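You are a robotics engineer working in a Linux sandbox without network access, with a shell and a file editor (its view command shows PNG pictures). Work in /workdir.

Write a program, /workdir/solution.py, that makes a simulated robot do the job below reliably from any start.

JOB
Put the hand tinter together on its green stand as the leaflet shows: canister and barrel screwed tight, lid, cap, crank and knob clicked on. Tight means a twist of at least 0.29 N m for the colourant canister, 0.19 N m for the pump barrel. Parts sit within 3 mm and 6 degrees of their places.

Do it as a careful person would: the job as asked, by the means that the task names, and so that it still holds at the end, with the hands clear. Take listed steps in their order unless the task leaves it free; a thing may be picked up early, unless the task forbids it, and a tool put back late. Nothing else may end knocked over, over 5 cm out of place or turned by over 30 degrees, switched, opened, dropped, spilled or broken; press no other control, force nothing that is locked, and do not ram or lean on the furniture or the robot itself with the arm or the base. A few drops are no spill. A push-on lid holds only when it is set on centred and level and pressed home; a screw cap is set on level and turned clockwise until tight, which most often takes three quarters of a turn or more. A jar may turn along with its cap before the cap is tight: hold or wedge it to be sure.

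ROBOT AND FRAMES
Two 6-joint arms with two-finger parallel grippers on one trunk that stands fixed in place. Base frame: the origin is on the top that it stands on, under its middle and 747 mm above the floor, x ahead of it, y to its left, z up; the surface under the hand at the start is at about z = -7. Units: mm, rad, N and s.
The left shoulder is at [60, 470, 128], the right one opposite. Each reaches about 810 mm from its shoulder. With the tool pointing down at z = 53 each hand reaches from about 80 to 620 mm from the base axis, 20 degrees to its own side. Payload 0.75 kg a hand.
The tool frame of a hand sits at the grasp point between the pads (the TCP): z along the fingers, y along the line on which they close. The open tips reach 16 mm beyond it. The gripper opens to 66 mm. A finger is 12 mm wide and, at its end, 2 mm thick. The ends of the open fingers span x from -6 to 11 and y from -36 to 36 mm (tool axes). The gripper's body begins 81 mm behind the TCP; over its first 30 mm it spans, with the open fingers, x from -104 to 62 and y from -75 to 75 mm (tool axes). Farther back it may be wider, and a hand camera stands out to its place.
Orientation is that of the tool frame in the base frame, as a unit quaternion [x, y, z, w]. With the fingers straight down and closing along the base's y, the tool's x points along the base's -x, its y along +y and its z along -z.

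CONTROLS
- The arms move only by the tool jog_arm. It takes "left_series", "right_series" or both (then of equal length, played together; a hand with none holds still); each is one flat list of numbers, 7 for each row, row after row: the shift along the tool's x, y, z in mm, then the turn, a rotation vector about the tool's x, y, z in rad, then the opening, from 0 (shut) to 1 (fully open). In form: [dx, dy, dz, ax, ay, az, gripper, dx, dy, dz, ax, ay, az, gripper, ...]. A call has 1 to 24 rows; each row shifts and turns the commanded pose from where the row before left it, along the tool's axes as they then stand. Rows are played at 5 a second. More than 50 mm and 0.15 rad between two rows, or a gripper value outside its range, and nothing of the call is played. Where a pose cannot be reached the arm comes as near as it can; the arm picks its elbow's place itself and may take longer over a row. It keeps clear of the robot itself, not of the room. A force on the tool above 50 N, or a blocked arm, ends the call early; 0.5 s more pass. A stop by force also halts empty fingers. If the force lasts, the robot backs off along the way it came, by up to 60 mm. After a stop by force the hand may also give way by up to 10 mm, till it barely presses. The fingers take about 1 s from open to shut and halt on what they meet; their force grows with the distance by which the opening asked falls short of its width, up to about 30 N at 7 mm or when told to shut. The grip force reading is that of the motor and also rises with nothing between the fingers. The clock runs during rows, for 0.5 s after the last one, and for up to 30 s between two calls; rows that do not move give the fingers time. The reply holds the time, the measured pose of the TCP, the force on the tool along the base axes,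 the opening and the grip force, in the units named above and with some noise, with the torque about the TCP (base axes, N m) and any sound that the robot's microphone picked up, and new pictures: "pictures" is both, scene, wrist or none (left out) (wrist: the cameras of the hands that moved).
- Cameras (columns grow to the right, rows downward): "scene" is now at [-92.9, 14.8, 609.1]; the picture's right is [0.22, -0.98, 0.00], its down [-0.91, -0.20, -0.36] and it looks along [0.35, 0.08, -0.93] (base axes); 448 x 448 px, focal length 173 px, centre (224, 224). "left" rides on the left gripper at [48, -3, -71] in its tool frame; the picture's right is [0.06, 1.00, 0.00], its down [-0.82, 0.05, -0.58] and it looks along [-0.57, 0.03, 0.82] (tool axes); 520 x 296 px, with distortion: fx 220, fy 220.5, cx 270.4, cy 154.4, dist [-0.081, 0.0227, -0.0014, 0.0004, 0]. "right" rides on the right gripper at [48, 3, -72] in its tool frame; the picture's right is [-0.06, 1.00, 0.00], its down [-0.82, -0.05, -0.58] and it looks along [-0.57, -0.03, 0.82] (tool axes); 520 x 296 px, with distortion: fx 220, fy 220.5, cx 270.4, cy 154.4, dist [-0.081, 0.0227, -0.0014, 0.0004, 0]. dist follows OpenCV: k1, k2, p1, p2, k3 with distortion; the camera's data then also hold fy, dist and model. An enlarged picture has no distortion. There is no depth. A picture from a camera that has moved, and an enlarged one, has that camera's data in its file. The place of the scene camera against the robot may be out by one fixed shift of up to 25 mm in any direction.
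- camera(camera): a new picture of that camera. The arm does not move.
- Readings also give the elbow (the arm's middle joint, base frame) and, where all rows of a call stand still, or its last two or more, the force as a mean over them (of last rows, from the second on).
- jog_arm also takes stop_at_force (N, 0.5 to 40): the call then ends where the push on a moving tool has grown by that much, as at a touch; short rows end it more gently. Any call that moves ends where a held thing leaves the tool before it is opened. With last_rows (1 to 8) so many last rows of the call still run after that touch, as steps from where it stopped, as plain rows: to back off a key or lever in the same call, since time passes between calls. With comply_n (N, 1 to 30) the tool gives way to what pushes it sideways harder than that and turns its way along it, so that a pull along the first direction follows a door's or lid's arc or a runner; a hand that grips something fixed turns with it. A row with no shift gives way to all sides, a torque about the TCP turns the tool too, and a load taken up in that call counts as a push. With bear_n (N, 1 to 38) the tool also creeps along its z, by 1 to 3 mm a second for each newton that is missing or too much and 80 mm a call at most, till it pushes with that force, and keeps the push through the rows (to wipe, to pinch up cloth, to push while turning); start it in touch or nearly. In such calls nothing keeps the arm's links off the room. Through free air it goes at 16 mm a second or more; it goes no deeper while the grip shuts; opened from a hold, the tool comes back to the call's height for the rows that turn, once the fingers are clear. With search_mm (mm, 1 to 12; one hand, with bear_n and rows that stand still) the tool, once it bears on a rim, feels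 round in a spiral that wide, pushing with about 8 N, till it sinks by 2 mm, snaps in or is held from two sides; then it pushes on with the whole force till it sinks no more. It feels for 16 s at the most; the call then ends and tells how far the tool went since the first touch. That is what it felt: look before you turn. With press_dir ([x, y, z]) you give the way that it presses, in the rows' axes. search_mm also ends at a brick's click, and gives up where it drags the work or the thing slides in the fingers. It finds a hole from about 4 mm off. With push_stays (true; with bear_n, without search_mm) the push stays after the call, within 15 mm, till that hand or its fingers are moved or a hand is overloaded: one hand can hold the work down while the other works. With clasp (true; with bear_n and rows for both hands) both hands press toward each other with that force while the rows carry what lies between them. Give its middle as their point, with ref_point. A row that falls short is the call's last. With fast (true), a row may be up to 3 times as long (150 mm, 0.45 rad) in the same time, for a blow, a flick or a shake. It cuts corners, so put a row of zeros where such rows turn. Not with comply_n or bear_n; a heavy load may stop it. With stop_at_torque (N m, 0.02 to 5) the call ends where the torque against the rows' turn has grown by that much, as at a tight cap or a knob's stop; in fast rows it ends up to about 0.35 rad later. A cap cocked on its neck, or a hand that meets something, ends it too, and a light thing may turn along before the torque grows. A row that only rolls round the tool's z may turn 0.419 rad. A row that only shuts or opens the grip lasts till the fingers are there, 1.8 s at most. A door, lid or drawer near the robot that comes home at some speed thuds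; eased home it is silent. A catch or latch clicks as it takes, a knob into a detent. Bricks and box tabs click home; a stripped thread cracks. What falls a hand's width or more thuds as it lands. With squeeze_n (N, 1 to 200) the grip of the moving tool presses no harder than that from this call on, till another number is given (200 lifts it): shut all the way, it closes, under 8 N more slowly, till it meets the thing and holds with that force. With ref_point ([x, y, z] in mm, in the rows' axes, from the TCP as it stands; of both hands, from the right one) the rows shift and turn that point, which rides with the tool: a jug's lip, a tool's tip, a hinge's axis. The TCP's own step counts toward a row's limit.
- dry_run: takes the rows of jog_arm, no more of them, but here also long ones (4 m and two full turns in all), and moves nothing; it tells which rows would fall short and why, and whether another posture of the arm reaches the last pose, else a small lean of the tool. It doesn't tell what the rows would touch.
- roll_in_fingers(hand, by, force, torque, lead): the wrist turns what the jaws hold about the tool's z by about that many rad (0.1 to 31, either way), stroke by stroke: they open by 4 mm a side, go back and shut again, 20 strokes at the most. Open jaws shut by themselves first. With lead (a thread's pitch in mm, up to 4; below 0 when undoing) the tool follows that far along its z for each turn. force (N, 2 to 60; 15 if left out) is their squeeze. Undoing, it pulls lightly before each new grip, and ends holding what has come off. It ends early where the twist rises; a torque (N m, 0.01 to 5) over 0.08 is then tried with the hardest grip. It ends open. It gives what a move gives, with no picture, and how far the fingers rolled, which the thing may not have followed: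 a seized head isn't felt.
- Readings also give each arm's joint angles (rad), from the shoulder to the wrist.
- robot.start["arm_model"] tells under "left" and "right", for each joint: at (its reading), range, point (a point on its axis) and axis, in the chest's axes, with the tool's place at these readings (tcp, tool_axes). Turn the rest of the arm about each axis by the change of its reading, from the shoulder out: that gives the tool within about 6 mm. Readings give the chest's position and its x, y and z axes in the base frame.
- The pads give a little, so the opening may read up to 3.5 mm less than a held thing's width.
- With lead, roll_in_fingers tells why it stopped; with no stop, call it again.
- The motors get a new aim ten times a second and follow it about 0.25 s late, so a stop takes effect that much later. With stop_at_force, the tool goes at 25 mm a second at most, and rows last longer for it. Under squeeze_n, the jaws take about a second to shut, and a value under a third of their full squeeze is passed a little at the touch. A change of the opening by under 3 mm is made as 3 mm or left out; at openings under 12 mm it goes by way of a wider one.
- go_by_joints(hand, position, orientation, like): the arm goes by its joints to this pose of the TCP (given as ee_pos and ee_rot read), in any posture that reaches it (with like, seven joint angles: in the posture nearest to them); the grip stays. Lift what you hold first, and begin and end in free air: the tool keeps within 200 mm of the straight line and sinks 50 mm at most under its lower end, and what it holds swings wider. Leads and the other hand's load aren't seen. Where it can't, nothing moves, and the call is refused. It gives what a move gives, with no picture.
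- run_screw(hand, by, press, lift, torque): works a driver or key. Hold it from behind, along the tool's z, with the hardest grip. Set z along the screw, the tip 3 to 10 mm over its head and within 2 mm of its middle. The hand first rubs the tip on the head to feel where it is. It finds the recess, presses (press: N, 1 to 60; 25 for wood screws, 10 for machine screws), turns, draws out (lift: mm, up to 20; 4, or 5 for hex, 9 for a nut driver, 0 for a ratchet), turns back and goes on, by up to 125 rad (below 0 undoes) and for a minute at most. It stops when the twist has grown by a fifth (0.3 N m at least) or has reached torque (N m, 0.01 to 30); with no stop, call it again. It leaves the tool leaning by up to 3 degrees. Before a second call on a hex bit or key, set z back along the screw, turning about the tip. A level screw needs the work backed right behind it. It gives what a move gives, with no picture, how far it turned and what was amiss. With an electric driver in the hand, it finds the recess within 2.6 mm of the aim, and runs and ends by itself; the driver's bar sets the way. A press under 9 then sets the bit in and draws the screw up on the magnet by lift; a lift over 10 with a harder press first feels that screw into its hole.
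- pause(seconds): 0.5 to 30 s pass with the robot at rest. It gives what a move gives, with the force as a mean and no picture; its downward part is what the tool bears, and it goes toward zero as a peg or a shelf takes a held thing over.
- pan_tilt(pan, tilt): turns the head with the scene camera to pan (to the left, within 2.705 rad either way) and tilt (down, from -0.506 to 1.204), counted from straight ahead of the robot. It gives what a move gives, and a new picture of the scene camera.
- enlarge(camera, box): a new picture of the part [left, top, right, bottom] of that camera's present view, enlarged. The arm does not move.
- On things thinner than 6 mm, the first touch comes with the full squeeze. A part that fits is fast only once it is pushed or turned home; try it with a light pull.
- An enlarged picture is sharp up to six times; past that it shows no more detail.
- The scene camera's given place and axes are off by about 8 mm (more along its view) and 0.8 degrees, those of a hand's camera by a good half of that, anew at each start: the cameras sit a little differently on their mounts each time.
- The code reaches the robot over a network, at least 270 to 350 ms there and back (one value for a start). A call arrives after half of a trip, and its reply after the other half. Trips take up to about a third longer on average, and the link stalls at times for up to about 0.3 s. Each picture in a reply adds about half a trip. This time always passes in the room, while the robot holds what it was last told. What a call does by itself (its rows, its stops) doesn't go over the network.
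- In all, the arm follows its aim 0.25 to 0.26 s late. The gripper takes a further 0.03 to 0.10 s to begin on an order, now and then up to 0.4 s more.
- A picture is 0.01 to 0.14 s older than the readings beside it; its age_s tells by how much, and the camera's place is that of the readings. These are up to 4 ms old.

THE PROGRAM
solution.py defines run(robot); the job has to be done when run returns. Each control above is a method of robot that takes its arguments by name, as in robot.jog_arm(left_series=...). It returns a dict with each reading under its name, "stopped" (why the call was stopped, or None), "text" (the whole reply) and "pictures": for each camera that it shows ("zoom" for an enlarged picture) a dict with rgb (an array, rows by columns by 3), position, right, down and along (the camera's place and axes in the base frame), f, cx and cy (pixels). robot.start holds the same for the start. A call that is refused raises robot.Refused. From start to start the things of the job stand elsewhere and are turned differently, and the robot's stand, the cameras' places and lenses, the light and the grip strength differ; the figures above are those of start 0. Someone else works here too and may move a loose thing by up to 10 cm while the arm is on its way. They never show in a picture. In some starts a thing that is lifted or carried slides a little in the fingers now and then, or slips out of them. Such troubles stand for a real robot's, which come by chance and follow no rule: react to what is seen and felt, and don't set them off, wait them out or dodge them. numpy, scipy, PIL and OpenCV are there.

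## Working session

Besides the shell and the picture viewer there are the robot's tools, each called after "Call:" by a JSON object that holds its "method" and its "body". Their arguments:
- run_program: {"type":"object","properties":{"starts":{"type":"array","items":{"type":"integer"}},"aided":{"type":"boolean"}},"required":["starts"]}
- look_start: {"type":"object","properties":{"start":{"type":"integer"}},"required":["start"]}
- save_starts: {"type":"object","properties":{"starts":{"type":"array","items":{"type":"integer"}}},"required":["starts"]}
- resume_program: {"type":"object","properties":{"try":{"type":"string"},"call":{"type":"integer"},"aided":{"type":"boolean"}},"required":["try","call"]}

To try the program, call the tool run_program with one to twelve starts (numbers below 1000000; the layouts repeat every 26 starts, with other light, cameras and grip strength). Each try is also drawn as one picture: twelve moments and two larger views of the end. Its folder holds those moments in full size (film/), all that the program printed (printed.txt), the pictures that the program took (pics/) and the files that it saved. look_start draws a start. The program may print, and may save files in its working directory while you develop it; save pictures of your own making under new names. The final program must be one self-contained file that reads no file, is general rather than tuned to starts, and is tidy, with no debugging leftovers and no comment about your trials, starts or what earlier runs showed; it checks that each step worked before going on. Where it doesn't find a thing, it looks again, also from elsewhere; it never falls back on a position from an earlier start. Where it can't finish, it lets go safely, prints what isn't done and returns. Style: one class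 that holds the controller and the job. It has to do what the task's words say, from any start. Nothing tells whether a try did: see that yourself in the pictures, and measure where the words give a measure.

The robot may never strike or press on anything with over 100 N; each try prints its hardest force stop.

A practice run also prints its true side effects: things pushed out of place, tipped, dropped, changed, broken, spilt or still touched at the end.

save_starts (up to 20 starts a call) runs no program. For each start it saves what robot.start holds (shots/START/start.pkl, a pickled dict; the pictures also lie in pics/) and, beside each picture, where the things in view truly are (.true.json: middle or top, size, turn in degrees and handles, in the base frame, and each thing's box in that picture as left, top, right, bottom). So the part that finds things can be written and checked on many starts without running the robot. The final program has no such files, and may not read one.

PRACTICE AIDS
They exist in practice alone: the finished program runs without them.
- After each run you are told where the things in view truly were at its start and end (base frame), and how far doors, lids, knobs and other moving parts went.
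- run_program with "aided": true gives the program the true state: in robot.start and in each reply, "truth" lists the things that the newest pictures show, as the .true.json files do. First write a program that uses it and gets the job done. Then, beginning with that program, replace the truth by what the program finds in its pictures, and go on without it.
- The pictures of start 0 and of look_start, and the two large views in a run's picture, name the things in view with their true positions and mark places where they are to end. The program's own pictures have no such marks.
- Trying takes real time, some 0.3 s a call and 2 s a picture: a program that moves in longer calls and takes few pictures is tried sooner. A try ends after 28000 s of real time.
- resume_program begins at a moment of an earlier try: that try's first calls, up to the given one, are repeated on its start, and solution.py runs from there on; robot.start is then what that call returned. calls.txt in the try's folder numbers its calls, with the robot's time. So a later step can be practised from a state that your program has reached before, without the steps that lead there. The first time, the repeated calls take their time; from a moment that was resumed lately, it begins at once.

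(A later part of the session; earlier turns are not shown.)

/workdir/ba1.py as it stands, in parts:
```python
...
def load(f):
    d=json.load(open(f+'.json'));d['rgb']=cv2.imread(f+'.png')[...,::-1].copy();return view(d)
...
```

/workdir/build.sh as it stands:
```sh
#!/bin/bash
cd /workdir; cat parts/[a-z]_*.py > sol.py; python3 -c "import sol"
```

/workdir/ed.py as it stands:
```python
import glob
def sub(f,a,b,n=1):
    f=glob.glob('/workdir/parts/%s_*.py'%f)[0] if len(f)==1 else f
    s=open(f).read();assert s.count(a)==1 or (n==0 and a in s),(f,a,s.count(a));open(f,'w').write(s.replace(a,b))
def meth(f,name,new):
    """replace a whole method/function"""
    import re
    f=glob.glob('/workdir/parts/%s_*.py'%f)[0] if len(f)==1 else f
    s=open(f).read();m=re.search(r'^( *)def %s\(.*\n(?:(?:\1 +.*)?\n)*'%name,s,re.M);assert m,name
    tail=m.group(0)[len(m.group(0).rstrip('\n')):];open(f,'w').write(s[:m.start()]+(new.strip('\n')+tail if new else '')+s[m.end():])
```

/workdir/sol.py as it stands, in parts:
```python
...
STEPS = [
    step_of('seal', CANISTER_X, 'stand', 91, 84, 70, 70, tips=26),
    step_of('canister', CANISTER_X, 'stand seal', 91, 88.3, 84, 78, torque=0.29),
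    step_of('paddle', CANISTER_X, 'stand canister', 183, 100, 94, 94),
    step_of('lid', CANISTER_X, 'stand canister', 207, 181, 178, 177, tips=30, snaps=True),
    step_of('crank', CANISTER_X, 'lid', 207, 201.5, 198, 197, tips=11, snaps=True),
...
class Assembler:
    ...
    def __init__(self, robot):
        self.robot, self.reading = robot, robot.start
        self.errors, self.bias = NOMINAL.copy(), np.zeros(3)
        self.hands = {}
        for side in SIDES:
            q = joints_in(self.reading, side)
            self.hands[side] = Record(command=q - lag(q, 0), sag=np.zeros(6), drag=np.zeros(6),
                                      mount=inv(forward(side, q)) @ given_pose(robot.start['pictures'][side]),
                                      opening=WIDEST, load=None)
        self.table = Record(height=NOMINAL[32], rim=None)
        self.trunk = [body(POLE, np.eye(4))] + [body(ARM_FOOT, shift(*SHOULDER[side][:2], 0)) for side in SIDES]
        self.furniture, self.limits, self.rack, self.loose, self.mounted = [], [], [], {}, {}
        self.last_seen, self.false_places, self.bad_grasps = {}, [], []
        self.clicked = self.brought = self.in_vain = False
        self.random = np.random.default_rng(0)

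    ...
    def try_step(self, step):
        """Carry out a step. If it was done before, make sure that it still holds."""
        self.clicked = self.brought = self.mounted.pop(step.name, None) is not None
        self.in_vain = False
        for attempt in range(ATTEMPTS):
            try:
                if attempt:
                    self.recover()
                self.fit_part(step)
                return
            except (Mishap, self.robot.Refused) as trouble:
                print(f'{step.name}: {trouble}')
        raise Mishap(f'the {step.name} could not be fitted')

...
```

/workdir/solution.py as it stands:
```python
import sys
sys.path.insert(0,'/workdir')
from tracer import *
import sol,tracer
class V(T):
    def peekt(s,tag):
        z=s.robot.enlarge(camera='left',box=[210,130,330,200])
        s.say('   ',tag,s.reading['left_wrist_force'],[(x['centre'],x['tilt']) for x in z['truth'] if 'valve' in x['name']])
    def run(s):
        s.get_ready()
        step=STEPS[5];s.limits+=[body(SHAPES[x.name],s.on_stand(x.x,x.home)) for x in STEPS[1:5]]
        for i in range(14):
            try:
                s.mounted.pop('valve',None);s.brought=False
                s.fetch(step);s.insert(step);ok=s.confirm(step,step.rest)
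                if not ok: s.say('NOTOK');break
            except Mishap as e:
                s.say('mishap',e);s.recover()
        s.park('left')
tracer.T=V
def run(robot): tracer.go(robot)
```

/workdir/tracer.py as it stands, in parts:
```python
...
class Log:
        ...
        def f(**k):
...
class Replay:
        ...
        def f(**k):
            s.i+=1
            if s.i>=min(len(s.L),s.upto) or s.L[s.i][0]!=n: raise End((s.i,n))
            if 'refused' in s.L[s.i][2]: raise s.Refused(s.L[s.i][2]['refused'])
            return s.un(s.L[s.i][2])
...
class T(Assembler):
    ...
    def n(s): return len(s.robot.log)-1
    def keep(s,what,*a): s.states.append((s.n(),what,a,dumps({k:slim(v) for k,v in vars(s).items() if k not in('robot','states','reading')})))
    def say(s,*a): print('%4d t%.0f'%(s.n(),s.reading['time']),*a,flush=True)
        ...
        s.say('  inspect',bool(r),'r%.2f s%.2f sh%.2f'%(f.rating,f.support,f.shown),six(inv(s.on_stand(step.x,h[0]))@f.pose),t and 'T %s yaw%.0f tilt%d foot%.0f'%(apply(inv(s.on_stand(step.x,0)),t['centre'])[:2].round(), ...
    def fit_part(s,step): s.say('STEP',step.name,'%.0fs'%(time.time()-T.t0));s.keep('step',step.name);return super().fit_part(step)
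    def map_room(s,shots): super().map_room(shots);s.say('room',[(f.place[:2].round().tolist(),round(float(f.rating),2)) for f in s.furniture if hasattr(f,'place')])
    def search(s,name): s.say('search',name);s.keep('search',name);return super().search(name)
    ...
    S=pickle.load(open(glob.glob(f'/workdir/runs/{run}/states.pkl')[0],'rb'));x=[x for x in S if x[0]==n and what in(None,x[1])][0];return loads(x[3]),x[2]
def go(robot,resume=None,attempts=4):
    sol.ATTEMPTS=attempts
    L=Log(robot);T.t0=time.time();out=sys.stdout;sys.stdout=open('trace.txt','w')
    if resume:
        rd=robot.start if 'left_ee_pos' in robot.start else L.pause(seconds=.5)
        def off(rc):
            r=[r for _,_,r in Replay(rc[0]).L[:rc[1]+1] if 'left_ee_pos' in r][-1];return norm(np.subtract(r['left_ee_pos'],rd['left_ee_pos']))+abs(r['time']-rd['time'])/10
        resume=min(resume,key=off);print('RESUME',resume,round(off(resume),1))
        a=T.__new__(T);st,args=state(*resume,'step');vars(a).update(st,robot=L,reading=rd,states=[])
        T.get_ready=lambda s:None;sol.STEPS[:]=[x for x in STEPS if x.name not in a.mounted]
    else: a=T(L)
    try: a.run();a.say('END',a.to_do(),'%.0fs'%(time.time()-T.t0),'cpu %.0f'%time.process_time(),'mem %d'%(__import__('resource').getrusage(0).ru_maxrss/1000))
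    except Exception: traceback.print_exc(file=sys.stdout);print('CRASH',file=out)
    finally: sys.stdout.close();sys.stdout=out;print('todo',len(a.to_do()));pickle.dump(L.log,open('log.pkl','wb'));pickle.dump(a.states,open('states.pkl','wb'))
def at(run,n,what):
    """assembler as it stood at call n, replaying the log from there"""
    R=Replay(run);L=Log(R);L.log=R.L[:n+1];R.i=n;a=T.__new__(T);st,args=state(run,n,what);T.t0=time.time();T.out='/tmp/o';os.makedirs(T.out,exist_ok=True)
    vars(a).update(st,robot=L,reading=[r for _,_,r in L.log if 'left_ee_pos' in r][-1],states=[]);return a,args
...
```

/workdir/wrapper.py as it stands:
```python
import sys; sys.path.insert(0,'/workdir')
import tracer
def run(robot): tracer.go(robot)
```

```bash
cd /workdir && cat > /tmp/e.py <<'E'
from ed import *
sub('h',"""            except (Mishap, self.robot.Refused) as trouble:
                print(f'{step.name}: {trouble}')""","""            except self.troubles as trouble:
                print(f'{step.name}: {trouble}')""")
sub('h',"""        except (Mishap, self.robot.Refused) as trouble:
            print(f'Giving""","""        except self.troubles as trouble:
            print(f'Giving""")
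sub('h',"""            except (Mishap, self.robot.Refused) as trouble:
                print(f'While""","""            except self.troubles as trouble:
                print(f'While""")
sub('f',"""        self.robot, self.reading = robot, robot.start
""","""        self.robot, self.reading = robot, robot.start
        self.troubles = (Mishap, robot.Refused, ValueError, LookupError, cv2.error)
""")
sub('tracer.py',"if k not in('robot','states','reading')","if k not in('robot','states','reading','troubles')")
sub('tracer.py',"""    def fit_part(s,step): s.say('STEP',step.name,'%.0fs'%(time.time()-T.t0));s.keep('step',step.name);return super().fit_part(step)
""","""    troubles=(Mishap,)
    def fit_part(s,step):
        s.say('STEP',step.name,'%.0fs'%(time.time()-T.t0));s.keep('step',step.name)
        try: return super().fit_part(step)
        except (Mishap,s.robot.Refused): raise
        except Exception: print('BUG',traceback.format_exc()[-700:]);raise
""")
sub('tracer.py','attempts=4','attempts=6')
E
./py /tmp/e.py; ./build.sh; cp wrapper.py solution.py
```

```text
(no output)
```

Call:
{"method": "run_program", "body": {"starts": [6,12,29,31,33,35,36,38,52,53,54,56], "aided": true}}

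```text
start 6: the program ran to its end; ended at 211 s after 82 calls; force stops 0; side effects: tinter seal is still touched; picture: runs/048_start6/film.png
truly, at the start (base frame, mm): canister seal middle [378.0, 391.0, -6.0], turned -45.0 degrees; stirring paddle middle [334.0, 81.0, 51.0], turned -105.0 degrees; pump plunger middle [317.0, 18.0, 47.0], turned -105.0 degrees; dose collar middle [163.0, 30.0, -3.0], turned 167.0 degrees; colourant canister middle [406.0, 257.0, 18.0], turned -68.0 degrees; canister lid middle [363.0, 517.0, -1.0], turned -118.0 degrees; stirring crank middle [221.0, 451.0, -1.0], turned -8.0 degrees; pump barrel middle [96.0, 130.0, 7.0], turned -86.0 degrees; barrel cap middle [223.0, 333.0, -1.0], turned 132.0 degrees; plunger knob middle [382.0, 158.0, 3.0], turned -139.0 degrees; leaflet middle [427.0, -568.0, 123.0], turned -105.0 degrees; teal t-shirt middle [252.0, -307.0, 22.0], its own corners (two of the hem, then the upper outer ends) [[174.0, -291.0, -8.0], [246.0, -301.0, -9.0], [275.0, -414.0, -9.0], [218.0, -218.0, -9.0]], the middle of its top edge [327.0, -349.0, -5.0], 20% lying open
truly, at the end (base frame, mm): canister seal middle [287.0, 294.0, 109.0], turned -44.0 degrees; stirring paddle middle [334.0, 81.0, 51.0], turned -105.0 degrees; pump plunger middle [317.0, 18.0, 47.0], turned -105.0 degrees; dose collar middle [163.0, 30.0, -3.0], turned 167.0 degrees; colourant canister middle [406.0, 257.0, 18.0], turned -68.0 degrees; canister lid middle [363.0, 517.0, -1.0], turned -118.0 degrees; stirring crank middle [221.0, 451.0, -1.0], turned -8.0 degrees; pump barrel middle [96.0, 130.0, 7.0], turned -86.0 degrees; barrel cap middle [223.0, 333.0, -1.0], turned 132.0 degrees; plunger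 knob middle [382.0, 158.0, 3.0], turned -139.0 degrees; leaflet middle [427.0, -568.0, 123.0], turned -105.0 degrees; leaflet middle [595.0, 139.0, 123.0], turned -107.0 degrees; teal t-shirt middle [252.0, -307.0, 22.0], its own corners (two of the hem, then the upper outer ends) [[174.0, -291.0, -8.0], [246.0, -301.0, -9.0], [275.0, -414.0, -9.0], [218.0, -218.0, -9.0]], the middle of its top edge [327.0, -349.0, -5.0], 20% lying open
CRASH
todo 11

start 12: the program ran to its end; ended at 238 s after 86 calls; force stops 0; side effects: tinter seal is still touched; picture: runs/048_start12/film.png
truly, at the start (base frame, mm): canister seal middle [101.0, 231.0, -2.0], turned 116.0 degrees; stirring paddle middle [372.0, 64.0, 55.0], turned -93.0 degrees; pump plunger middle [369.0, -1.0, 51.0], turned -93.0 degrees; dose collar middle [176.0, 178.0, 1.0], turned -146.0 degrees; colourant canister middle [441.0, 231.0, 22.0], turned -88.0 degrees; canister lid middle [153.0, 316.0, 3.0], turned -166.0 degrees; stirring crank middle [371.0, 392.0, 3.0], turned -26.0 degrees; pump barrel middle [377.0, -136.0, 12.0], turned 127.0 degrees; barrel cap middle [439.0, -59.0, 3.0], turned -3.0 degrees; plunger knob middle [256.0, -133.0, 7.0], turned -1.0 degrees; teal t-shirt middle [370.0, -332.0, 26.0], its own corners (two of the hem, then the upper outer ends) [[291.0, -333.0, -4.0], [363.0, -328.0, -4.0], [414.0, -433.0, -5.0], [319.0, -253.0, -5.0]], the middle of its top edge [453.0, -359.0, -1.0], 20% lying open; leaflet middle [595.0, -553.0, 127.0], turned -93.0 degrees; leaflet middle [619.0, 144.0, 127.0], turned -88.0 degrees
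truly, at the end (base frame, mm): canister seal middle [282.0, 262.0, 114.0], turned 128.0 degrees; stirring paddle middle [372.0, 64.0, 55.0], turned -93.0 degrees; pump plunger middle [369.0, -1.0, 51.0], turned -93.0 degrees; dose collar middle [176.0, 178.0, 1.0], turned -146.0 degrees; colourant canister middle [441.0, 231.0, 22.0], turned -88.0 degrees; canister lid middle [153.0, 316.0, 3.0], turned -166.0 degrees; stirring crank middle [371.0, 392.0, 3.0], turned -26.0 degrees; pump barrel middle [377.0, -136.0, 12.0], turned 127.0 degrees; barrel cap middle [439.0, -59.0, 3.0], turned -3.0 degrees; plunger knob middle [256.0, -133.0, 7.0], turned -1.0 degrees; leaflet middle [619.0, 144.0, 127.0], turned -88.0 degrees; teal t-shirt middle [370.0, -332.0, 26.0], its own corners (two of the hem, then the upper outer ends) [[291.0, -333.0, -4.0], [363.0, -328.0, -4.0], [414.0, -433.0, -5.0], [319.0, -253.0, -5.0]], the middle of its top edge [453.0, -359.0, -1.0], 20% lying open; leaflet middle [595.0, -553.0, 127.0], turned -93.0 degrees
CRASH
todo 11

start 29: the program ran to its end; ended at 242 s after 89 calls; force stops 0; side effects: tinter seal is still touched; picture: runs/048_start29/film.png
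truly, at the start (base frame, mm): canister seal middle [360.0, 109.0, 0.0], turned -55.0 degrees; stirring paddle middle [327.0, -46.0, 56.0], turned -93.0 degrees; pump plunger middle [324.0, -111.0, 53.0], turned -93.0 degrees; dose collar middle [68.0, 46.0, 3.0], turned 13.0 degrees; colourant canister middle [204.0, 269.0, 24.0], turned -118.0 degrees; canister lid middle [376.0, 211.0, 4.0], turned -134.0 degrees; stirring crank middle [93.0, 152.0, 5.0], turned 17.0 degrees; pump barrel middle [43.0, -145.0, 13.0], turned -52.0 degrees; barrel cap middle [407.0, -24.0, 4.0], turned 159.0 degrees; plunger knob middle [411.0, -151.0, 9.0], turned -59.0 degrees; leaflet middle [593.0, 105.0, 128.0], turned -81.0 degrees; teal t-shirt middle [327.0, -442.0, 28.0], its own corners (two of the hem, then the upper outer ends) [[248.0, -443.0, -3.0], [320.0, -437.0, -3.0], [372.0, -542.0, -3.0], [276.0, -363.0, -3.0]], the middle of its top edge [410.0, -468.0, 1.0], 20% lying open
truly, at the end (base frame, mm): canister seal middle [235.0, 153.0, 113.0], turned -87.0 degrees; stirring paddle middle [327.0, -46.0, 56.0], turned -93.0 degrees; pump valve middle [140.0, 94.0, 8.0], turned -151.0 degrees; pump plunger middle [324.0, -111.0, 53.0], turned -93.0 degrees; dose collar middle [68.0, 46.0, 3.0], turned 13.0 degrees; colourant canister middle [204.0, 269.0, 24.0], turned -118.0 degrees; canister lid middle [376.0, 211.0, 4.0], turned -134.0 degrees; stirring crank middle [93.0, 152.0, 5.0], turned 17.0 degrees; pump barrel middle [43.0, -145.0, 13.0], turned -52.0 degrees; barrel cap middle [407.0, -24.0, 4.0], turned 159.0 degrees; plunger knob middle [411.0, -151.0, 9.0], turned -59.0 degrees; teal t-shirt middle [327.0, -442.0, 28.0], its own corners (two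 of the hem, then the upper outer ends) [[248.0, -443.0, -3.0], [320.0, -437.0, -3.0], [372.0, -542.0, -3.0], [276.0, -363.0, -3.0]], the middle of its top edge [410.0, -468.0, 1.0], 20% lying open; leaflet middle [593.0, 105.0, 128.0], turned -81.0 degrees; leaflet middle [553.0, -661.0, 128.0], turned -93.0 degrees
CRASH
todo 11

start 31: the program ran to its end; ended at 251 s after 91 calls; force stops 0; side effects: tinter seal is still touched; picture: runs/048_start31/film.png
truly, at the start (base frame, mm): canister seal middle [146.0, 361.0, 1.0], turned -84.0 degrees; stirring paddle middle [312.0, 16.0, 57.0], turned -76.0 degrees; pump plunger middle [328.0, -47.0, 54.0], turned -76.0 degrees; dose collar middle [424.0, -175.0, 4.0], turned 46.0 degrees; colourant canister middle [275.0, 460.0, 25.0], turned 55.0 degrees; canister lid middle [315.0, 144.0, 5.0], turned -112.0 degrees; stirring crank middle [290.0, 334.0, 6.0], turned -105.0 degrees; pump barrel middle [441.0, 24.0, 14.0], turned -118.0 degrees; barrel cap middle [19.0, 163.0, 5.0], turned -19.0 degrees; plunger knob middle [223.0, -12.0, 10.0], turned 92.0 degrees; leaflet middle [523.0, 342.0, 129.0], turned -80.0 degrees; teal t-shirt middle [427.0, -363.0, 29.0], its own corners (two of the hem, then the upper outer ends) [[351.0, -387.0, -2.0], [419.0, -361.0, -2.0], [499.0, -446.0, -2.0], [355.0, -302.0, -2.0]], the middle of its top edge [514.0, -364.0, 2.0], 20% lying open
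truly, at the end (base frame, mm): canister seal middle [168.0, 181.0, 114.0], turned -142.0 degrees; stirring paddle middle [312.0, 16.0, 57.0], turned -76.0 degrees; pump plunger middle [328.0, -47.0, 54.0], turned -76.0 degrees; dose collar middle [424.0, -175.0, 4.0], turned 46.0 degrees; colourant canister middle [275.0, 460.0, 25.0], turned 55.0 degrees; canister lid middle [315.0, 144.0, 5.0], turned -112.0 degrees; stirring crank middle [290.0, 334.0, 6.0], turned -105.0 degrees; pump barrel middle [441.0, 24.0, 14.0], turned -118.0 degrees; barrel cap middle [19.0, 163.0, 5.0], turned -19.0 degrees; plunger knob middle [223.0, -12.0, 10.0], turned 92.0 degrees; leaflet middle [523.0, 342.0, 129.0], turned -80.0 degrees; teal t-shirt middle [427.0, -363.0, 29.0], its own corners (two of the hem, then the upper outer ends) [[351.0, -387.0, -2.0], [419.0, -361.0, -2.0], [499.0, -446.0, -2.0], [355.0, -302.0, -2.0]], the middle of its top edge [514.0, -364.0, 2.0], 20% lying open
CRASH
todo 11

start 33: the program ran to its end; ended at 211 s after 78 calls; force stops 0; side effects: tinter seal is still touched; picture: runs/048_start33/film.png
truly, at the start (base frame, mm): canister seal middle [280.0, 365.0, -3.0], turned 78.0 degrees; stirring paddle middle [362.0, 74.0, 53.0], turned -84.0 degrees; pump plunger middle [368.0, 9.0, 50.0], turned -84.0 degrees; dose collar middle [106.0, -116.0, 0.0], turned 92.0 degrees; colourant canister middle [266.0, 508.0, 21.0], turned 175.0 degrees; canister lid middle [42.0, 306.0, 1.0], turned 112.0 degrees; stirring crank middle [362.0, 276.0, 1.0], turned 140.0 degrees; pump barrel middle [226.0, 18.0, 10.0], turned -142.0 degrees; barrel cap middle [165.0, -81.0, 1.0], turned -136.0 degrees; plunger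 knob middle [427.0, 105.0, 6.0], turned 60.0 degrees; teal t-shirt middle [418.0, -318.0, 24.0], its own corners (two of the hem, then the upper outer ends) [[340.0, -330.0, -6.0], [411.0, -315.0, -6.0], [477.0, -411.0, -6.0], [356.0, -247.0, -6.0]], the middle of its top edge [504.0, -332.0, -2.0], 20% lying open; leaflet middle [673.0, -503.0, 125.0], turned -84.0 degrees; leaflet middle [622.0, 286.0, 125.0], turned -87.0 degrees
truly, at the end (base frame, mm): canister seal middle [243.0, 257.0, 111.0], turned 39.0 degrees; stirring paddle middle [362.0, 74.0, 53.0], turned -84.0 degrees; pump valve middle [106.0, 241.0, 5.0], turned -113.0 degrees; pump plunger middle [368.0, 9.0, 50.0], turned -84.0 degrees; dose collar middle [106.0, -116.0, 0.0], turned 92.0 degrees; colourant canister middle [266.0, 508.0, 21.0], turned 175.0 degrees; canister lid middle [42.0, 306.0, 1.0], turned 112.0 degrees; stirring crank middle [362.0, 276.0, 1.0], turned 140.0 degrees; pump barrel middle [226.0, 18.0, 10.0], turned -142.0 degrees; barrel cap middle [165.0, -81.0, 1.0], turned -136.0 degrees; plunger knob middle [427.0, 105.0, 6.0], turned 60.0 degrees; leaflet middle [622.0, 286.0, 125.0], turned -87.0 degrees; teal t-shirt middle [418.0, -318.0, 24.0], its own corners (two of the hem, then the upper outer ends) [[340.0, -330.0, -6.0], [411.0, -315.0, -6.0], [477.0, -411.0, -6.0], [356.0, -247.0, -6.0]], the middle of its top edge [504.0, -332.0, -2.0], 20% lying open
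CRASH
todo 11

start 35: the program ran to its end; ended at 238 s after 85 calls; force stops 0; side effects: tinter seal is still touched; picture: runs/048_start35/film.png
truly, at the start (base frame, mm): canister seal middle [367.0, 266.0, -5.0], turned 7.0 degrees; stirring paddle middle [352.0, -5.0, 52.0], turned -92.0 degrees; pump valve middle [404.0, 202.0, 3.0], turned 74.0 degrees; pump plunger middle [350.0, -70.0, 48.0], turned -92.0 degrees; dose collar middle [76.0, -70.0, -2.0], turned -143.0 degrees; colourant canister middle [107.0, 180.0, 19.0], turned 91.0 degrees; canister lid middle [141.0, 308.0, 0.0], turned -145.0 degrees; stirring crank middle [348.0, 159.0, 0.0], turned -154.0 degrees; pump barrel middle [438.0, -118.0, 8.0], turned 105.0 degrees; barrel cap middle [258.0, -195.0, 0.0], turned 94.0 degrees; plunger knob middle [422.0, 47.0, 4.0], turned -147.0 degrees; leaflet middle [622.0, 65.0, 124.0], turned -91.0 degrees; teal t-shirt middle [359.0, -401.0, 23.0], its own corners (two of the hem, then the upper outer ends) [[279.0, -404.0, -7.0], [352.0, -397.0, -8.0], [405.0, -501.0, -8.0], [306.0, -323.0, -8.0]], the middle of its top edge [442.0, -426.0, -4.0], 20% lying open
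truly, at the end (base frame, mm): canister seal middle [259.0, 195.0, 110.0], turned 7.0 degrees; stirring paddle middle [352.0, -5.0, 52.0], turned -92.0 degrees; pump valve middle [404.0, 202.0, 3.0], turned 74.0 degrees; pump plunger middle [350.0, -70.0, 48.0], turned -92.0 degrees; dose collar middle [76.0, -70.0, -2.0], turned -143.0 degrees; colourant canister middle [107.0, 180.0, 19.0], turned 91.0 degrees; canister lid middle [141.0, 308.0, 0.0], turned -145.0 degrees; stirring crank middle [348.0, 159.0, 0.0], turned -154.0 degrees; pump barrel middle [438.0, -118.0, 8.0], turned 105.0 degrees; barrel cap middle [258.0, -195.0, 0.0], turned 94.0 degrees; plunger knob middle [422.0, 47.0, 4.0], turned -147.0 degrees; teal t-shirt middle [359.0, -401.0, 23.0], its own corners (two of the hem, then the upper outer ends) [[279.0, -404.0, -7.0], [352.0, -397.0, -8.0], [405.0, -501.0, -8.0], [306.0, -323.0, -8.0]], the middle of its top edge [442.0, -426.0, -4.0], 20% lying open; leaflet middle [622.0, 65.0, 124.0], turned -91.0 degrees; leaflet middle [588.0, -617.0, 124.0], turned -92.0 degrees
CRASH
todo 11

start 36: the program ran to its end; ended at 230 s after 85 calls; force stops 0; side effects: tinter seal is still touched; picture: runs/048_start36/film.png
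truly, at the start (base frame, mm): canister seal middle [157.0, 67.0, -3.0], turned 17.0 degrees; stirring paddle middle [371.0, -5.0, 54.0], turned -91.0 degrees; pump valve middle [514.0, -37.0, 5.0], turned -67.0 degrees; pump plunger middle [370.0, -70.0, 50.0], turned -91.0 degrees; dose collar middle [466.0, 7.0, 0.0], turned -105.0 degrees; colourant canister middle [313.0, 314.0, 21.0], turned 137.0 degrees; canister lid middle [430.0, 250.0, 2.0], turned -5.0 degrees; stirring crank middle [382.0, 493.0, 2.0], turned 146.0 degrees; pump barrel middle [96.0, -25.0, 10.0], turned -114.0 degrees; barrel cap middle [144.0, 232.0, 2.0], turned -7.0 degrees; plunger knob middle [236.0, -99.0, 6.0], turned -4.0 degrees; leaflet middle [637.0, 243.0, 126.0], turned -86.0 degrees; teal t-shirt middle [385.0, -400.0, 25.0], its own corners (two of the hem, then the upper outer ends) [[306.0, -404.0, -5.0], [378.0, -396.0, -6.0], [433.0, -499.0, -6.0], [331.0, -323.0, -6.0]], the middle of its top edge [468.0, -424.0, -2.0], 20% lying open
truly, at the end (base frame, mm): canister seal middle [272.0, 193.0, 113.0], turned 17.0 degrees; stirring paddle middle [371.0, -5.0, 54.0], turned -91.0 degrees; pump plunger middle [370.0, -70.0, 50.0], turned -91.0 degrees; dose collar middle [466.0, 7.0, 0.0], turned -105.0 degrees; colourant canister middle [313.0, 314.0, 21.0], turned 137.0 degrees; canister lid middle [430.0, 250.0, 2.0], turned -5.0 degrees; stirring crank middle [382.0, 493.0, 2.0], turned 146.0 degrees; pump barrel middle [96.0, -25.0, 10.0], turned -114.0 degrees; barrel cap middle [144.0, 232.0, 2.0], turned -7.0 degrees; plunger knob middle [236.0, -99.0, 6.0], turned -4.0 degrees; leaflet middle [637.0, 243.0, 126.0], turned -86.0 degrees; teal t-shirt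 middle [385.0, -400.0, 25.0], its own corners (two of the hem, then the upper outer ends) [[306.0, -404.0, -5.0], [378.0, -396.0, -6.0], [433.0, -499.0, -6.0], [331.0, -323.0, -6.0]], the middle of its top edge [468.0, -424.0, -2.0], 20% lying open
CRASH
todo 11

start 38: the program ran to its end; ended at 220 s after 79 calls; force stops 0; side effects: tinter seal is still touched; picture: runs/048_start38/film.png
truly, at the start (base frame, mm): canister seal middle [101.0, 231.0, -2.0], turned 116.0 degrees; stirring paddle middle [372.0, 63.0, 55.0], turned -93.0 degrees; pump valve middle [144.0, -64.0, 6.0], turned -81.0 degrees; pump plunger middle [369.0, -1.0, 51.0], turned -93.0 degrees; dose collar middle [177.0, 177.0, 1.0], turned -146.0 degrees; colourant canister middle [442.0, 231.0, 22.0], turned -88.0 degrees; canister lid middle [153.0, 316.0, 3.0], turned -166.0 degrees; stirring crank middle [371.0, 392.0, 3.0], turned -26.0 degrees; pump barrel middle [377.0, -136.0, 12.0], turned 127.0 degrees; barrel cap middle [439.0, -59.0, 3.0], turned -3.0 degrees; plunger knob middle [256.0, -133.0, 7.0], turned -1.0 degrees; leaflet middle [619.0, 144.0, 127.0], turned -88.0 degrees; teal t-shirt middle [370.0, -333.0, 26.0], its own corners (two of the hem, then the upper outer ends) [[291.0, -333.0, -4.0], [363.0, -328.0, -4.0], [414.0, -433.0, -5.0], [319.0, -253.0, -5.0]], the middle of its top edge [453.0, -359.0, -1.0], 20% lying open
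truly, at the end (base frame, mm): canister seal middle [281.0, 264.0, 114.0], turned 129.0 degrees; stirring paddle middle [372.0, 63.0, 55.0], turned -93.0 degrees; pump valve middle [144.0, -64.0, 6.0], turned -81.0 degrees; pump plunger middle [369.0, -1.0, 51.0], turned -93.0 degrees; dose collar middle [177.0, 177.0, 1.0], turned -146.0 degrees; colourant canister middle [442.0, 231.0, 22.0], turned -88.0 degrees; canister lid middle [153.0, 316.0, 3.0], turned -166.0 degrees; stirring crank middle [371.0, 392.0, 3.0], turned -26.0 degrees; pump barrel middle [377.0, -136.0, 12.0], turned 127.0 degrees; barrel cap middle [439.0, -59.0, 3.0], turned -3.0 degrees; plunger knob middle [256.0, -133.0, 7.0], turned -1.0 degrees; leaflet middle [619.0, 144.0, 127.0], turned -88.0 degrees; teal t-shirt middle [370.0, -333.0, 26.0], its own corners (two of the hem, then the upper outer ends) [[291.0, -333.0, -4.0], [363.0, -328.0, -4.0], [414.0, -433.0, -5.0], [319.0, -253.0, -5.0]], the middle of its top edge [453.0, -359.0, -1.0], 20% lying open; leaflet middle [595.0, -554.0, 127.0], turned -93.0 degrees
CRASH
todo 11

start 52: the program ran to its end; ended at 215 s after 79 calls; force stops 0; side effects: tinter seal is still touched; picture: runs/048_start52/film.png
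truly, at the start (base frame, mm): canister seal middle [108.0, 219.0, -3.0], turned 175.0 degrees; stirring paddle middle [330.0, 59.0, 53.0], turned -94.0 degrees; pump valve middle [259.0, 96.0, 5.0], turned 145.0 degrees; pump plunger middle [326.0, -6.0, 50.0], turned -94.0 degrees; dose collar middle [431.0, 124.0, 0.0], turned -102.0 degrees; colourant canister middle [74.0, 133.0, 21.0], turned 30.0 degrees; canister lid middle [403.0, 389.0, 1.0], turned -79.0 degrees; stirring crank middle [167.0, 375.0, 1.0], turned -125.0 degrees; pump barrel middle [218.0, -85.0, 10.0], turned -91.0 degrees; barrel cap middle [145.0, 1.0, 1.0], turned 88.0 degrees; plunger knob middle [315.0, 148.0, 6.0], turned 84.0 degrees; leaflet middle [544.0, -561.0, 125.0], turned -94.0 degrees; teal t-shirt middle [323.0, -337.0, 24.0], its own corners (two of the hem, then the upper outer ends) [[244.0, -337.0, -6.0], [316.0, -333.0, -6.0], [366.0, -439.0, -6.0], [273.0, -257.0, -6.0]], the middle of its top edge [405.0, -365.0, -3.0], 20% lying open; leaflet middle [600.0, 272.0, 125.0], turned -95.0 degrees
truly, at the end (base frame, mm): canister seal middle [242.0, 261.0, 110.0], turned -174.0 degrees; stirring paddle middle [330.0, 59.0, 53.0], turned -94.0 degrees; pump valve middle [259.0, 96.0, 5.0], turned 145.0 degrees; pump plunger middle [326.0, -6.0, 50.0], turned -94.0 degrees; dose collar middle [431.0, 124.0, 0.0], turned -102.0 degrees; colourant canister middle [74.0, 133.0, 21.0], turned 30.0 degrees; canister lid middle [403.0, 389.0, 1.0], turned -79.0 degrees; stirring crank middle [167.0, 375.0, 1.0], turned -125.0 degrees; pump barrel middle [218.0, -85.0, 10.0], turned -91.0 degrees; barrel cap middle [145.0, 1.0, 1.0], turned 88.0 degrees; plunger knob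 middle [315.0, 148.0, 6.0], turned 84.0 degrees; leaflet middle [600.0, 272.0, 125.0], turned -95.0 degrees; teal t-shirt middle [323.0, -337.0, 24.0], its own corners (two of the hem, then the upper outer ends) [[244.0, -337.0, -6.0], [316.0, -333.0, -6.0], [366.0, -439.0, -6.0], [273.0, -257.0, -6.0]], the middle of its top edge [405.0, -365.0, -3.0], 20% lying open; leaflet middle [544.0, -561.0, 125.0], turned -94.0 degrees
CRASH
todo 11

start 53: the program ran to its end; ended at 258 s after 88 calls; force stops 0; side effects: tinter seal is still touched; picture: runs/048_start53/film.png
truly, at the start (base frame, mm): canister seal middle [215.0, -12.0, -1.0], turned -115.0 degrees; stirring paddle middle [278.0, -32.0, 55.0], turned -92.0 degrees; pump plunger middle [276.0, -97.0, 52.0], turned -92.0 degrees; dose collar middle [87.0, -14.0, 2.0], turned -140.0 degrees; colourant canister middle [29.0, 147.0, 23.0], turned 32.0 degrees; canister lid middle [317.0, 224.0, 3.0], turned -56.0 degrees; stirring crank middle [285.0, 418.0, 4.0], turned -166.0 degrees; pump barrel middle [201.0, -214.0, 12.0], turned -28.0 degrees; barrel cap middle [4.0, -204.0, 3.0], turned -88.0 degrees; plunger knob middle [240.0, 260.0, 8.0], turned 140.0 degrees; leaflet middle [566.0, 14.0, 128.0], turned -92.0 degrees; teal t-shirt middle [282.0, -428.0, 27.0], its own corners (two of the hem, then the upper outer ends) [[203.0, -430.0, -4.0], [275.0, -423.0, -4.0], [327.0, -528.0, -4.0], [230.0, -349.0, -4.0]], the middle of its top edge [365.0, -453.0, 0.0], 20% lying open
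truly, at the end (base frame, mm): canister seal middle [185.0, 168.0, 114.0], turned -72.0 degrees; stirring paddle middle [278.0, -32.0, 55.0], turned -92.0 degrees; pump valve middle [213.0, -148.0, 7.0], turned -30.0 degrees; pump plunger middle [276.0, -97.0, 52.0], turned -92.0 degrees; dose collar middle [87.0, -14.0, 2.0], turned -140.0 degrees; colourant canister middle [29.0, 147.0, 23.0], turned 32.0 degrees; canister lid middle [317.0, 224.0, 3.0], turned -56.0 degrees; stirring crank middle [285.0, 418.0, 4.0], turned -166.0 degrees; pump barrel middle [201.0, -214.0, 12.0], turned -28.0 degrees; barrel cap middle [4.0, -204.0, 3.0], turned -88.0 degrees; plunger knob middle [240.0, 260.0, 8.0], turned 140.0 degrees; teal t-shirt middle [282.0, -428.0, 27.0], its own corners (two of the hem, then the upper outer ends) [[203.0, -430.0, -4.0], [275.0, -423.0, -4.0], [327.0, -528.0, -4.0], [230.0, -349.0, -4.0]], the middle of its top edge [365.0, -453.0, 0.0], 20% lying open; leaflet middle [510.0, -646.0, 128.0], turned -92.0 degrees; leaflet middle [566.0, 14.0, 128.0], turned -92.0 degrees
CRASH
todo 11

start 54: the program ran to its end; ended at 265 s after 94 calls; force stops 0; side effects: tinter seal is still touched; picture: runs/048_start54/film.png
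truly, at the start (base frame, mm): canister seal middle [50.0, 167.0, -1.0], turned -43.0 degrees; stirring paddle middle [311.0, -15.0, 56.0], turned -85.0 degrees; pump valve middle [311.0, 130.0, 7.0], turned -164.0 degrees; pump plunger middle [316.0, -80.0, 52.0], turned -85.0 degrees; dose collar middle [209.0, -8.0, 2.0], turned 0.0 degrees; colourant canister middle [389.0, 286.0, 23.0], turned 170.0 degrees; canister lid middle [93.0, 336.0, 4.0], turned 68.0 degrees; stirring crank middle [206.0, 360.0, 4.0], turned -82.0 degrees; pump barrel middle [410.0, -138.0, 12.0], turned 117.0 degrees; barrel cap middle [264.0, 286.0, 4.0], turned 163.0 degrees; plunger knob middle [133.0, 15.0, 8.0], turned 133.0 degrees; teal t-shirt middle [362.0, -408.0, 27.0], its own corners (two of the hem, then the upper outer ends) [[283.0, -419.0, -3.0], [354.0, -404.0, -3.0], [419.0, -502.0, -4.0], [301.0, -336.0, -4.0]], the middle of its top edge [447.0, -423.0, 0.0], 20% lying open; leaflet middle [614.0, -597.0, 128.0], turned -85.0 degrees; leaflet middle [596.0, 115.0, 128.0], turned -87.0 degrees
truly, at the end (base frame, mm): canister seal middle [196.0, 173.0, 112.0], turned 7.0 degrees; stirring paddle middle [311.0, -15.0, 56.0], turned -85.0 degrees; pump valve middle [311.0, 130.0, 7.0], turned -164.0 degrees; pump plunger middle [316.0, -80.0, 52.0], turned -85.0 degrees; dose collar middle [209.0, -8.0, 2.0], turned 0.0 degrees; colourant canister middle [389.0, 286.0, 23.0], turned 170.0 degrees; canister lid middle [93.0, 336.0, 4.0], turned 68.0 degrees; stirring crank middle [206.0, 360.0, 4.0], turned -82.0 degrees; pump barrel middle [410.0, -138.0, 12.0], turned 117.0 degrees; barrel cap middle [264.0, 286.0, 4.0], turned 163.0 degrees; plunger knob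 middle [133.0, 15.0, 8.0], turned 133.0 degrees; teal t-shirt middle [362.0, -408.0, 27.0], its own corners (two of the hem, then the upper outer ends) [[283.0, -419.0, -3.0], [354.0, -404.0, -3.0], [419.0, -502.0, -4.0], [301.0, -336.0, -4.0]], the middle of its top edge [447.0, -423.0, 0.0], 20% lying open; leaflet middle [596.0, 115.0, 128.0], turned -87.0 degrees
CRASH
todo 11

start 56: the program ran to its end; ended at 263 s after 92 calls; force stops 0; side effects: tinter seal is still touched; picture: runs/048_start56/film.png
truly, at the start (base frame, mm): canister seal middle [16.0, 180.0, -1.0], turned 164.0 degrees; stirring paddle middle [300.0, 12.0, 56.0], turned -76.0 degrees; pump valve middle [279.0, 130.0, 7.0], turned 98.0 degrees; pump plunger middle [315.0, -51.0, 52.0], turned -76.0 degrees; dose collar middle [81.0, 157.0, 2.0], turned -14.0 degrees; colourant canister middle [233.0, 297.0, 23.0], turned 21.0 degrees; canister lid middle [309.0, 210.0, 4.0], turned 29.0 degrees; stirring crank middle [226.0, 392.0, 4.0], turned -62.0 degrees; pump barrel middle [104.0, -248.0, 12.0], turned 127.0 degrees; barrel cap middle [400.0, 43.0, 4.0], turned 92.0 degrees; plunger knob middle [409.0, -59.0, 8.0], turned 167.0 degrees; leaflet middle [552.0, 176.0, 128.0], turned -75.0 degrees; teal t-shirt middle [412.0, -368.0, 27.0], its own corners (two of the hem, then the upper outer ends) [[336.0, -391.0, -3.0], [404.0, -366.0, -3.0], [483.0, -452.0, -4.0], [340.0, -306.0, -4.0]], the middle of its top edge [498.0, -370.0, 0.0], 20% lying open
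truly, at the end (base frame, mm): canister seal middle [157.0, 177.0, 114.0], turned -154.0 degrees; stirring paddle middle [300.0, 12.0, 56.0], turned -76.0 degrees; pump valve middle [279.0, 130.0, 7.0], turned 98.0 degrees; pump plunger middle [315.0, -51.0, 52.0], turned -76.0 degrees; dose collar middle [81.0, 157.0, 2.0], turned -14.0 degrees; colourant canister middle [233.0, 297.0, 23.0], turned 21.0 degrees; canister lid middle [309.0, 210.0, 4.0], turned 29.0 degrees; stirring crank middle [226.0, 392.0, 4.0], turned -62.0 degrees; pump barrel middle [104.0, -248.0, 12.0], turned 127.0 degrees; barrel cap middle [400.0, 43.0, 4.0], turned 92.0 degrees; plunger knob middle [409.0, -59.0, 8.0], turned 167.0 degrees; leaflet middle [552.0, 176.0, 128.0], turned -75.0 degrees; teal t-shirt middle [412.0, -368.0, 27.0], its own corners (two of the hem, then the upper outer ends) [[336.0, -391.0, -3.0], [404.0, -366.0, -3.0], [483.0, -452.0, -4.0], [340.0, -306.0, -4.0]], the middle of its top edge [498.0, -370.0, 0.0], 20% lying open
CRASH
todo 11
```

```bash
cd /workdir && tail -22 runs/048_start6/trace.txt | cut -c1-160
```

```text
    self.insert(step)
    ~~~~~~~~~~~^^^^^^
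  File "/workdir/sol.py", line 1645, in insert
    self.check_load('left', view)
    ~~~~~~~~~~~~~~~^^^^^^^^^^^^^^
  File "/workdir/tracer.py", line 78, in check_load
    try: f=super().check_load(side,view)
           ~~~~~~~~~~~~~~~~~~^^^^^^^^^^^
  File "/workdir/sol.py", line 1575, in check_load
    fit = max((fit_from(*start) for start in product(slides, (0, -4, 4, -10, 10, -20, 20))),
              key=lambda other: other.rating)
  File "/workdir/sol.py", line 1575, in <genexpr>
    fit = max((fit_from(*start) for start in product(slides, (0, -4, 4, -10, 10, -20, 20))),
               ~~~~~~~~^^^^^^^^
  File "/workdir/sol.py", line 1568, in fit_from
    fit = refine([local], body(solids, pose), others, [1.8, 0.8, 1.8, 0.02, 0.05, 0.04], 3.5)
  File "/workdir/sol.py", line 413, in refine
    scale = pixels_per_mm(view, pivot)
  File "/workdir/sol.py", line 344, in pixels_per_mm
    return view.f / max(apply(inv(view.pose), point)[2], 20.0)
           ^^^^^^
AttributeError: 'list' object has no attribute 'f'
```

```bash
cd /workdir && sed -i 's/refine(\[local\],/refine(local,/' parts/h_*.py && ./build.sh && grep -n "refine(\[" sol.py; cat > smoke.py <<'E'
# replay a logged run step by step through the present code; reports only crashes
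from tracer import *
import io,contextlib
run=sys.argv[1]
S=pickle.load(open(f'runs/{run}/states.pkl','rb'))
def attempt(tag,f,a):
    b=io.StringIO();n=a.n()
    try:
        with contextlib.redirect_stdout(b): f()
        r='done'
    except End: r='diverged'
    except Mishap as e: r='mishap %s'%e
    print(tag,n,'->',a.n(),r,end=' | ',flush=True)
if len(sys.argv)<3:
    a=T(Log(Replay(run)));T.t0=0;T.out='/tmp/o';os.makedirs(T.out,exist_ok=True);attempt('ready',a.get_ready,a)
for n,what,args,_ in S:
    if what=='step':
        a,_=at(run,n,'step');attempt(args[0],lambda:a.fit_part([s for s in STEPS if s.name==args[0]][0]),a)
E
time ./py smoke.py 044_start26
```

```text
ready 0 -> 58 done | seal 58 -> 102 done | canister 102 -> 218 done | paddle 218 -> 295 done | lid 295 -> 336 done | crank 336 -> 477 done | valve 477 -> 515 done | barrel 515 -> 703 done | plunger 703 -> 754 done | cap 754 -> 819 done | collar 819 -> 865 done | knob 865 -> 920 done | crank 920 -> 922 done | 
real	2m45.358s
user	3m9.091s
sys	0m0.548s
```

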